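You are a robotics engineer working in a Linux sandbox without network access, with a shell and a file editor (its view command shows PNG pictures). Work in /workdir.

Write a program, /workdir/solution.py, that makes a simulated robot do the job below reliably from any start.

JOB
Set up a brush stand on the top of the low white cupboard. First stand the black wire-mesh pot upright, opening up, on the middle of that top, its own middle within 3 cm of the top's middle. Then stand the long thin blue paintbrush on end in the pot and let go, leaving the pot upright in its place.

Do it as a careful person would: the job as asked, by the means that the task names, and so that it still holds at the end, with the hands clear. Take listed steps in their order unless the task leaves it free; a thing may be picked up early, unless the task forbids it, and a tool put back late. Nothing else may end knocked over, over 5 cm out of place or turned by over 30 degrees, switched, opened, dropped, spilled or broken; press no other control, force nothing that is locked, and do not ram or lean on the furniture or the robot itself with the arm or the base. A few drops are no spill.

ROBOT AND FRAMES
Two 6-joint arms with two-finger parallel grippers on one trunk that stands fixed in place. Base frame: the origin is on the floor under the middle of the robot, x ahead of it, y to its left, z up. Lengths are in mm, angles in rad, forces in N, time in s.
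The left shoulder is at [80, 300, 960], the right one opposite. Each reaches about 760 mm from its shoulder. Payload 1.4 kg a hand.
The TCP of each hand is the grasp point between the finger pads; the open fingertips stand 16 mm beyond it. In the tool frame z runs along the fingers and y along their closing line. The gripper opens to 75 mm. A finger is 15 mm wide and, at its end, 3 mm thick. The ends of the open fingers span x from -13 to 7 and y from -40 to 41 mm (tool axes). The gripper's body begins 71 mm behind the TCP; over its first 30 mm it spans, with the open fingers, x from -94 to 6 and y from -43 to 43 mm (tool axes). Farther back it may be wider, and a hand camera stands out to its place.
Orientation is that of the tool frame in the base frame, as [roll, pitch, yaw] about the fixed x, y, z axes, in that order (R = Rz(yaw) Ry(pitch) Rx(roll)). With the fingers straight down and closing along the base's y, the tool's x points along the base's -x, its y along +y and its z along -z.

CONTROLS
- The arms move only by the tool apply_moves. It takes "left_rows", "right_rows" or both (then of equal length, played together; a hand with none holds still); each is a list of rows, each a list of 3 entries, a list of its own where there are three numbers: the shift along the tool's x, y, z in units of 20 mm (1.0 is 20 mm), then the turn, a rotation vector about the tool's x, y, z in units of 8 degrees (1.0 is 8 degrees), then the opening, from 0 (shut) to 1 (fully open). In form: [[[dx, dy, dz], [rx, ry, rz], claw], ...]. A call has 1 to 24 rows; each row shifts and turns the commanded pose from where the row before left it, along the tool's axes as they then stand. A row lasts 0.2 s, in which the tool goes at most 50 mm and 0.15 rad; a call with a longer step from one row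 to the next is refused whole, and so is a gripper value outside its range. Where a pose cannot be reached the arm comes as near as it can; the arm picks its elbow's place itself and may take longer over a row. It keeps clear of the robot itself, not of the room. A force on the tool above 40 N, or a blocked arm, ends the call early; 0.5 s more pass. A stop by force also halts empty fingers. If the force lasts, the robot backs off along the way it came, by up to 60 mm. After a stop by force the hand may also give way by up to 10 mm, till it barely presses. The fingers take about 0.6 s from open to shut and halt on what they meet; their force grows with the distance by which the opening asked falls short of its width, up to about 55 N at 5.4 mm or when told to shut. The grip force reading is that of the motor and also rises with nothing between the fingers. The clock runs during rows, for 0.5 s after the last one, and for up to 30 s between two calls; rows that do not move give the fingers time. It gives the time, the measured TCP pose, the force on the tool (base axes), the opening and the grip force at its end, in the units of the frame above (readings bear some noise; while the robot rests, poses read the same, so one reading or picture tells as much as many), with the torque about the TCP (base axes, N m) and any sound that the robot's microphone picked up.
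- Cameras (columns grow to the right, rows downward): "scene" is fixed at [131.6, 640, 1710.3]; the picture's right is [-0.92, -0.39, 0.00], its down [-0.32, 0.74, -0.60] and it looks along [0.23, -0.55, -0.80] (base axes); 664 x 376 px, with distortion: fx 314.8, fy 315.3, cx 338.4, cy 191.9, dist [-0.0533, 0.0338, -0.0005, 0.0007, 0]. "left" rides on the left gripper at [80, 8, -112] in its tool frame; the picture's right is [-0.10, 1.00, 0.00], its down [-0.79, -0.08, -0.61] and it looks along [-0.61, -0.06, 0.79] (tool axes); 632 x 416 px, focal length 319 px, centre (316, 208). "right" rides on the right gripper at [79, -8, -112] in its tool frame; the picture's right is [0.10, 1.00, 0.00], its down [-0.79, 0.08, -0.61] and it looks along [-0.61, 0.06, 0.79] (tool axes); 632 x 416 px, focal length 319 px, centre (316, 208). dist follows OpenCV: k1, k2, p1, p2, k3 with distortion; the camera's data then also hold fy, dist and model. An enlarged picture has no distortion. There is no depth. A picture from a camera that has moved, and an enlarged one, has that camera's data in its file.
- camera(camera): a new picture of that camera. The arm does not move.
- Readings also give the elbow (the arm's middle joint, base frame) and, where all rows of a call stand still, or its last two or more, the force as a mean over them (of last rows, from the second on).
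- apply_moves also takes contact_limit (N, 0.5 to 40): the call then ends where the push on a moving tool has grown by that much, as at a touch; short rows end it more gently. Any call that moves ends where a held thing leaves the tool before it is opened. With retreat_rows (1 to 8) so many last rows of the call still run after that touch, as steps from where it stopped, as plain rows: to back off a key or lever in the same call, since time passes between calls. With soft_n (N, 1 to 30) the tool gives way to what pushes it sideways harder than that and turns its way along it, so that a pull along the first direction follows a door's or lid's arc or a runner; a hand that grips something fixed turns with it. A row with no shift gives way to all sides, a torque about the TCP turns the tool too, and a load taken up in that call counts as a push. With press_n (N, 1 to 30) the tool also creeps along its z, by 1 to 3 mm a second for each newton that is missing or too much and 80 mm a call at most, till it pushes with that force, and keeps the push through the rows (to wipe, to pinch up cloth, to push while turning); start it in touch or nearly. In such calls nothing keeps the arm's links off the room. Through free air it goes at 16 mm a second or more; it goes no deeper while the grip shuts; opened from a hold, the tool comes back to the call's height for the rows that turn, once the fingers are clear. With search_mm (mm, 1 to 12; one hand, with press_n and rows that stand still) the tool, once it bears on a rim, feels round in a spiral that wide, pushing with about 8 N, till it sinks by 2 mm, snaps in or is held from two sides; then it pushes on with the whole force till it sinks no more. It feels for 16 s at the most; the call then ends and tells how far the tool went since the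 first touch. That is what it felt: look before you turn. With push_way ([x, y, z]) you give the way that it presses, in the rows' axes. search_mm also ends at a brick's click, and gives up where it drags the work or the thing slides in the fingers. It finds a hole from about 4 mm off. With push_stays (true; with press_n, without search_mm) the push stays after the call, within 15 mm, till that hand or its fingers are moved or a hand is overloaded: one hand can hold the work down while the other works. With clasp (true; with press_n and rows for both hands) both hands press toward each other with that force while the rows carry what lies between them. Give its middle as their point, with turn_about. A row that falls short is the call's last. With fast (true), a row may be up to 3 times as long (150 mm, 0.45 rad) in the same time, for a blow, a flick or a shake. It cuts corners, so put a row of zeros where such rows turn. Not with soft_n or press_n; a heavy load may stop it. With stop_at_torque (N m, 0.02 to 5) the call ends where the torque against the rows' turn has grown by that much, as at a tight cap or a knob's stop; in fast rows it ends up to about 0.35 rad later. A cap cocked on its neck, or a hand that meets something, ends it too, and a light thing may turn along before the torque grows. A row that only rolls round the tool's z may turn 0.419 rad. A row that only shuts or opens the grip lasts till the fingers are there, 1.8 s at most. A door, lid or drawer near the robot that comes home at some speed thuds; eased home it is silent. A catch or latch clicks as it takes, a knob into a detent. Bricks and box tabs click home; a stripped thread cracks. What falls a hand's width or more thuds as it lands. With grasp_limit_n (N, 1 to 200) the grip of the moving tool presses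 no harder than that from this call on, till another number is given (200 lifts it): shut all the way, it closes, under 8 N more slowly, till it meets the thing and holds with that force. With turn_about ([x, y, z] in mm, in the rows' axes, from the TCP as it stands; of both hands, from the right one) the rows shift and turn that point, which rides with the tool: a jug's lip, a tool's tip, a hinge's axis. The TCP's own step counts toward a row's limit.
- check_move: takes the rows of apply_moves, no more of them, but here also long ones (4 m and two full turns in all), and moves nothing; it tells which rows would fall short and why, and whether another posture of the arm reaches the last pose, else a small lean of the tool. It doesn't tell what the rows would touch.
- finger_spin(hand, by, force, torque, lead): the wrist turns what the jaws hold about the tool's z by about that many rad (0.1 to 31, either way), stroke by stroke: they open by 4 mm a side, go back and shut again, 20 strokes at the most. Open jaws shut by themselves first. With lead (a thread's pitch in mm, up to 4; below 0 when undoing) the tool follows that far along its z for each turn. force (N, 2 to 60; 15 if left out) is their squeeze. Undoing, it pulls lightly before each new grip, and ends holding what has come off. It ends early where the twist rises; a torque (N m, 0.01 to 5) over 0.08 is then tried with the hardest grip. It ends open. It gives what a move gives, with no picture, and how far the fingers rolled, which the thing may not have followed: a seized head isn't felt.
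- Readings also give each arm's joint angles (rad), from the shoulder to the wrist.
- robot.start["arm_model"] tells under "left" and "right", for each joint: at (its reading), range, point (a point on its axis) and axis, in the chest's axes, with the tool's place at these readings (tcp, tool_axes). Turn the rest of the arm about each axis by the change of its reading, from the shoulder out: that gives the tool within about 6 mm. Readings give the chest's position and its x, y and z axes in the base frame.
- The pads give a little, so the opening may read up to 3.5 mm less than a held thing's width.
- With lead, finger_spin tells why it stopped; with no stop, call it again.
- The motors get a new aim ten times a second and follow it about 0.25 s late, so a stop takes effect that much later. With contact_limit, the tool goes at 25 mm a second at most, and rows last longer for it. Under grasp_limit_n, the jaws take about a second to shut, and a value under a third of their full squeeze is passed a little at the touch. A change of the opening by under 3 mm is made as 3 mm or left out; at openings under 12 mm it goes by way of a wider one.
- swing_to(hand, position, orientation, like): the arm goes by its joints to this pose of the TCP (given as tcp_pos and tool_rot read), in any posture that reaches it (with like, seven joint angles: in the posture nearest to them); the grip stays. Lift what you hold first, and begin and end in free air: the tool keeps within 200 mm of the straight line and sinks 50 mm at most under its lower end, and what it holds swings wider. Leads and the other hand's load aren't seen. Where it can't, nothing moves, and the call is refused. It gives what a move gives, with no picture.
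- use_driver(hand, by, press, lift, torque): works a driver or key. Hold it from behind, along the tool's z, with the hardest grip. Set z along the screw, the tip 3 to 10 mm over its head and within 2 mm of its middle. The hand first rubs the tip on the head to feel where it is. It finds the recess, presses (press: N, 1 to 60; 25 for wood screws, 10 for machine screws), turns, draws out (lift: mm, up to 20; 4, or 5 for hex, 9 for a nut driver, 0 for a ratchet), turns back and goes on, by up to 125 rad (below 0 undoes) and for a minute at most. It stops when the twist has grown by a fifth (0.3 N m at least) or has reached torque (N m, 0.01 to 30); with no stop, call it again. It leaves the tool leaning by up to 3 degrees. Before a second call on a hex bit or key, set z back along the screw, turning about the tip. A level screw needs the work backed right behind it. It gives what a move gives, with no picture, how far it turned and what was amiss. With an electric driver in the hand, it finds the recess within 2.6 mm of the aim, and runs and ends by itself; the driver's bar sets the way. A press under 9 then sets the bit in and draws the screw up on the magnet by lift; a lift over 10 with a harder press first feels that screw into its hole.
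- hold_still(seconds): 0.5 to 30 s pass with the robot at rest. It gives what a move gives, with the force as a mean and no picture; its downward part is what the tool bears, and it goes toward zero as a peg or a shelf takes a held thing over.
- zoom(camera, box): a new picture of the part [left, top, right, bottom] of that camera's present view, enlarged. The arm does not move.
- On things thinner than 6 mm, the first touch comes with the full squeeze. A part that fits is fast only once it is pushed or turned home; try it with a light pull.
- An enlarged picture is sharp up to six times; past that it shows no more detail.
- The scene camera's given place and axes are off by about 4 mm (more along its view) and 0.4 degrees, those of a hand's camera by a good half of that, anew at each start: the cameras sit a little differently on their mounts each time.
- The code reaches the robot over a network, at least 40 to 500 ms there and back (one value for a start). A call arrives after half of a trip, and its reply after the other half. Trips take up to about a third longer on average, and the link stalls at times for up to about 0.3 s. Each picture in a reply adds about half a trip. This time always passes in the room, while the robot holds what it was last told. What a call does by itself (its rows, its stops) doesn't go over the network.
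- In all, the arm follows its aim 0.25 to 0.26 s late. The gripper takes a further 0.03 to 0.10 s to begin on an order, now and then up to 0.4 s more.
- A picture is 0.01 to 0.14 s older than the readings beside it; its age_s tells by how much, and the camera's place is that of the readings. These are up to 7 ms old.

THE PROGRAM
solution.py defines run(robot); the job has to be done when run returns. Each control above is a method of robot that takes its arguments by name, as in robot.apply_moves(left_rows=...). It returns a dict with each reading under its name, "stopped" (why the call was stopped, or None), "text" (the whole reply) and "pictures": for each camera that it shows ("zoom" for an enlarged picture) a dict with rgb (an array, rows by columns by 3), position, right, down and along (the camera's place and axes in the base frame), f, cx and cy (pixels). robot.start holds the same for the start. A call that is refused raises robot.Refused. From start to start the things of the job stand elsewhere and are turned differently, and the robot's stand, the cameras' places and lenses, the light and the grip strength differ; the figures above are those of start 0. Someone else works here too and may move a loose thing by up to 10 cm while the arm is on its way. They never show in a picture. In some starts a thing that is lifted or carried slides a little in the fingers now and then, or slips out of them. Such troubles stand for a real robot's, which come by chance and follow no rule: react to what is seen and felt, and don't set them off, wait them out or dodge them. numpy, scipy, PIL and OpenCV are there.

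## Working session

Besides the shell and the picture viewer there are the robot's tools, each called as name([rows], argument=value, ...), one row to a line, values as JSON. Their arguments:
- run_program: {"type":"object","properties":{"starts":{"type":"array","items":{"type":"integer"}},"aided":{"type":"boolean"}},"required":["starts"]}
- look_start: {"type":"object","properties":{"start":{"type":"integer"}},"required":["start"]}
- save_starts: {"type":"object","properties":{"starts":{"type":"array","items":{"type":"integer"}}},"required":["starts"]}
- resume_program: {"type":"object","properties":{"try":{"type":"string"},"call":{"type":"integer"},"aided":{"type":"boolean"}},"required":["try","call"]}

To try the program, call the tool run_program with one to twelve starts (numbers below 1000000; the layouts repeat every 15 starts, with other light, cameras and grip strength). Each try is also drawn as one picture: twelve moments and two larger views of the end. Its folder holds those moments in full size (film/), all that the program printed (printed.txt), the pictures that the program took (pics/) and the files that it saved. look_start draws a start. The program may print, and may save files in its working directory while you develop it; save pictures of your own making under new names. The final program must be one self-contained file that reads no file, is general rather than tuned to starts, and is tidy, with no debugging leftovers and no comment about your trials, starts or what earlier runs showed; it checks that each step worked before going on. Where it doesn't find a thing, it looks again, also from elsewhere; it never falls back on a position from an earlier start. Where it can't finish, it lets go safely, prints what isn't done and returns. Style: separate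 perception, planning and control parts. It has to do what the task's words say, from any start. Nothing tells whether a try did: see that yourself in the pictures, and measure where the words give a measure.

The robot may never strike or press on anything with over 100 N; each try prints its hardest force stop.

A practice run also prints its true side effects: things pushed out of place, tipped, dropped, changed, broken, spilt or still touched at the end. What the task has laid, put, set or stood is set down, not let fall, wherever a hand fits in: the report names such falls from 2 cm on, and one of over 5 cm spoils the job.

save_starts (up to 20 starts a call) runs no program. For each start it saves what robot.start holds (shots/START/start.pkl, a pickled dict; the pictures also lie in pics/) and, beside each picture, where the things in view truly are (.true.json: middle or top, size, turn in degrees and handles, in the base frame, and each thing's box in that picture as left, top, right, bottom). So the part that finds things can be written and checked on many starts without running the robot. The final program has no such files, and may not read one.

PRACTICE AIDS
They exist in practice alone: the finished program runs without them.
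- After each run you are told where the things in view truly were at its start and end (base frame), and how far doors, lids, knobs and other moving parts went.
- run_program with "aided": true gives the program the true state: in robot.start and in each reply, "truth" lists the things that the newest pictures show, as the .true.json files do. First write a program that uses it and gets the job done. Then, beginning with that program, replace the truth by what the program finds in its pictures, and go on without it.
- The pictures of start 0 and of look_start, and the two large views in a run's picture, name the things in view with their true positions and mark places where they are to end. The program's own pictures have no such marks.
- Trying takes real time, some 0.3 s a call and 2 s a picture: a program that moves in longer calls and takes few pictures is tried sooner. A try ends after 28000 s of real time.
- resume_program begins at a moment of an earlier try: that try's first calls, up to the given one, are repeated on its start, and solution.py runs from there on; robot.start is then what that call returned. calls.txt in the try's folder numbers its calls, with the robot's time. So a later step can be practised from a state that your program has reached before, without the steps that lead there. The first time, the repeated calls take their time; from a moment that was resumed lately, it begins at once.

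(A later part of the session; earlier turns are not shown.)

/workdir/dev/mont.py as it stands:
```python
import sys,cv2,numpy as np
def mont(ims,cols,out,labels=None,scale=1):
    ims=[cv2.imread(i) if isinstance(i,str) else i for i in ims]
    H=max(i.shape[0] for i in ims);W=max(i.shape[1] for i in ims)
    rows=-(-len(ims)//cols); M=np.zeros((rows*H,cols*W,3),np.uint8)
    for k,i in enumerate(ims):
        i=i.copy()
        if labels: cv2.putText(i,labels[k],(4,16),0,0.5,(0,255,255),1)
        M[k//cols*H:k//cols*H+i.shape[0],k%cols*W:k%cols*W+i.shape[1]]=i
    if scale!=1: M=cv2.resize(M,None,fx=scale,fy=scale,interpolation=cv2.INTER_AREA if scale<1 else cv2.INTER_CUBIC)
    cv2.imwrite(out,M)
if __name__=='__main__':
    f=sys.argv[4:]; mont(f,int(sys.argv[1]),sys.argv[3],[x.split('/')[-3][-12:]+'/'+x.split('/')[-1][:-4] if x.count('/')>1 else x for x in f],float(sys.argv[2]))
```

```bash
cd /workdir && A=runs/024_start431/pics; B=runs/023_start415/pics; python dev/mont.py 3 0.66 /tmp/last.png $A/052_right.png $A/079_right.png $A/097_right.png $B/062_right.png $B/094_right.png $B/100_right.png && cp /tmp/last.png pics/last_checks.png
```

```text
(no output)
```

View /workdir/pics/last_checks.png

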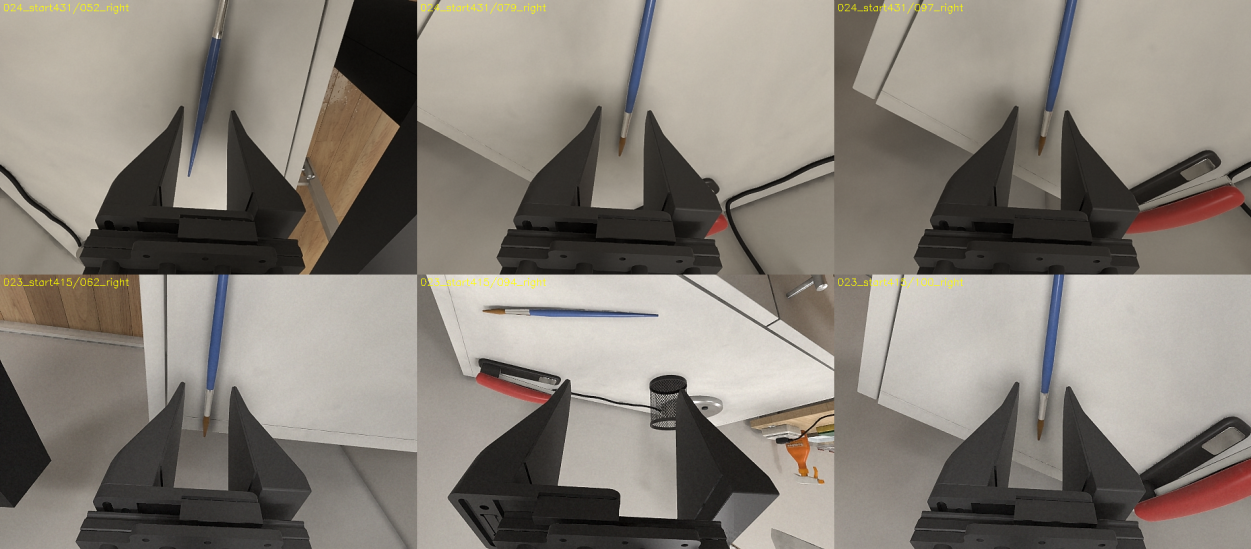

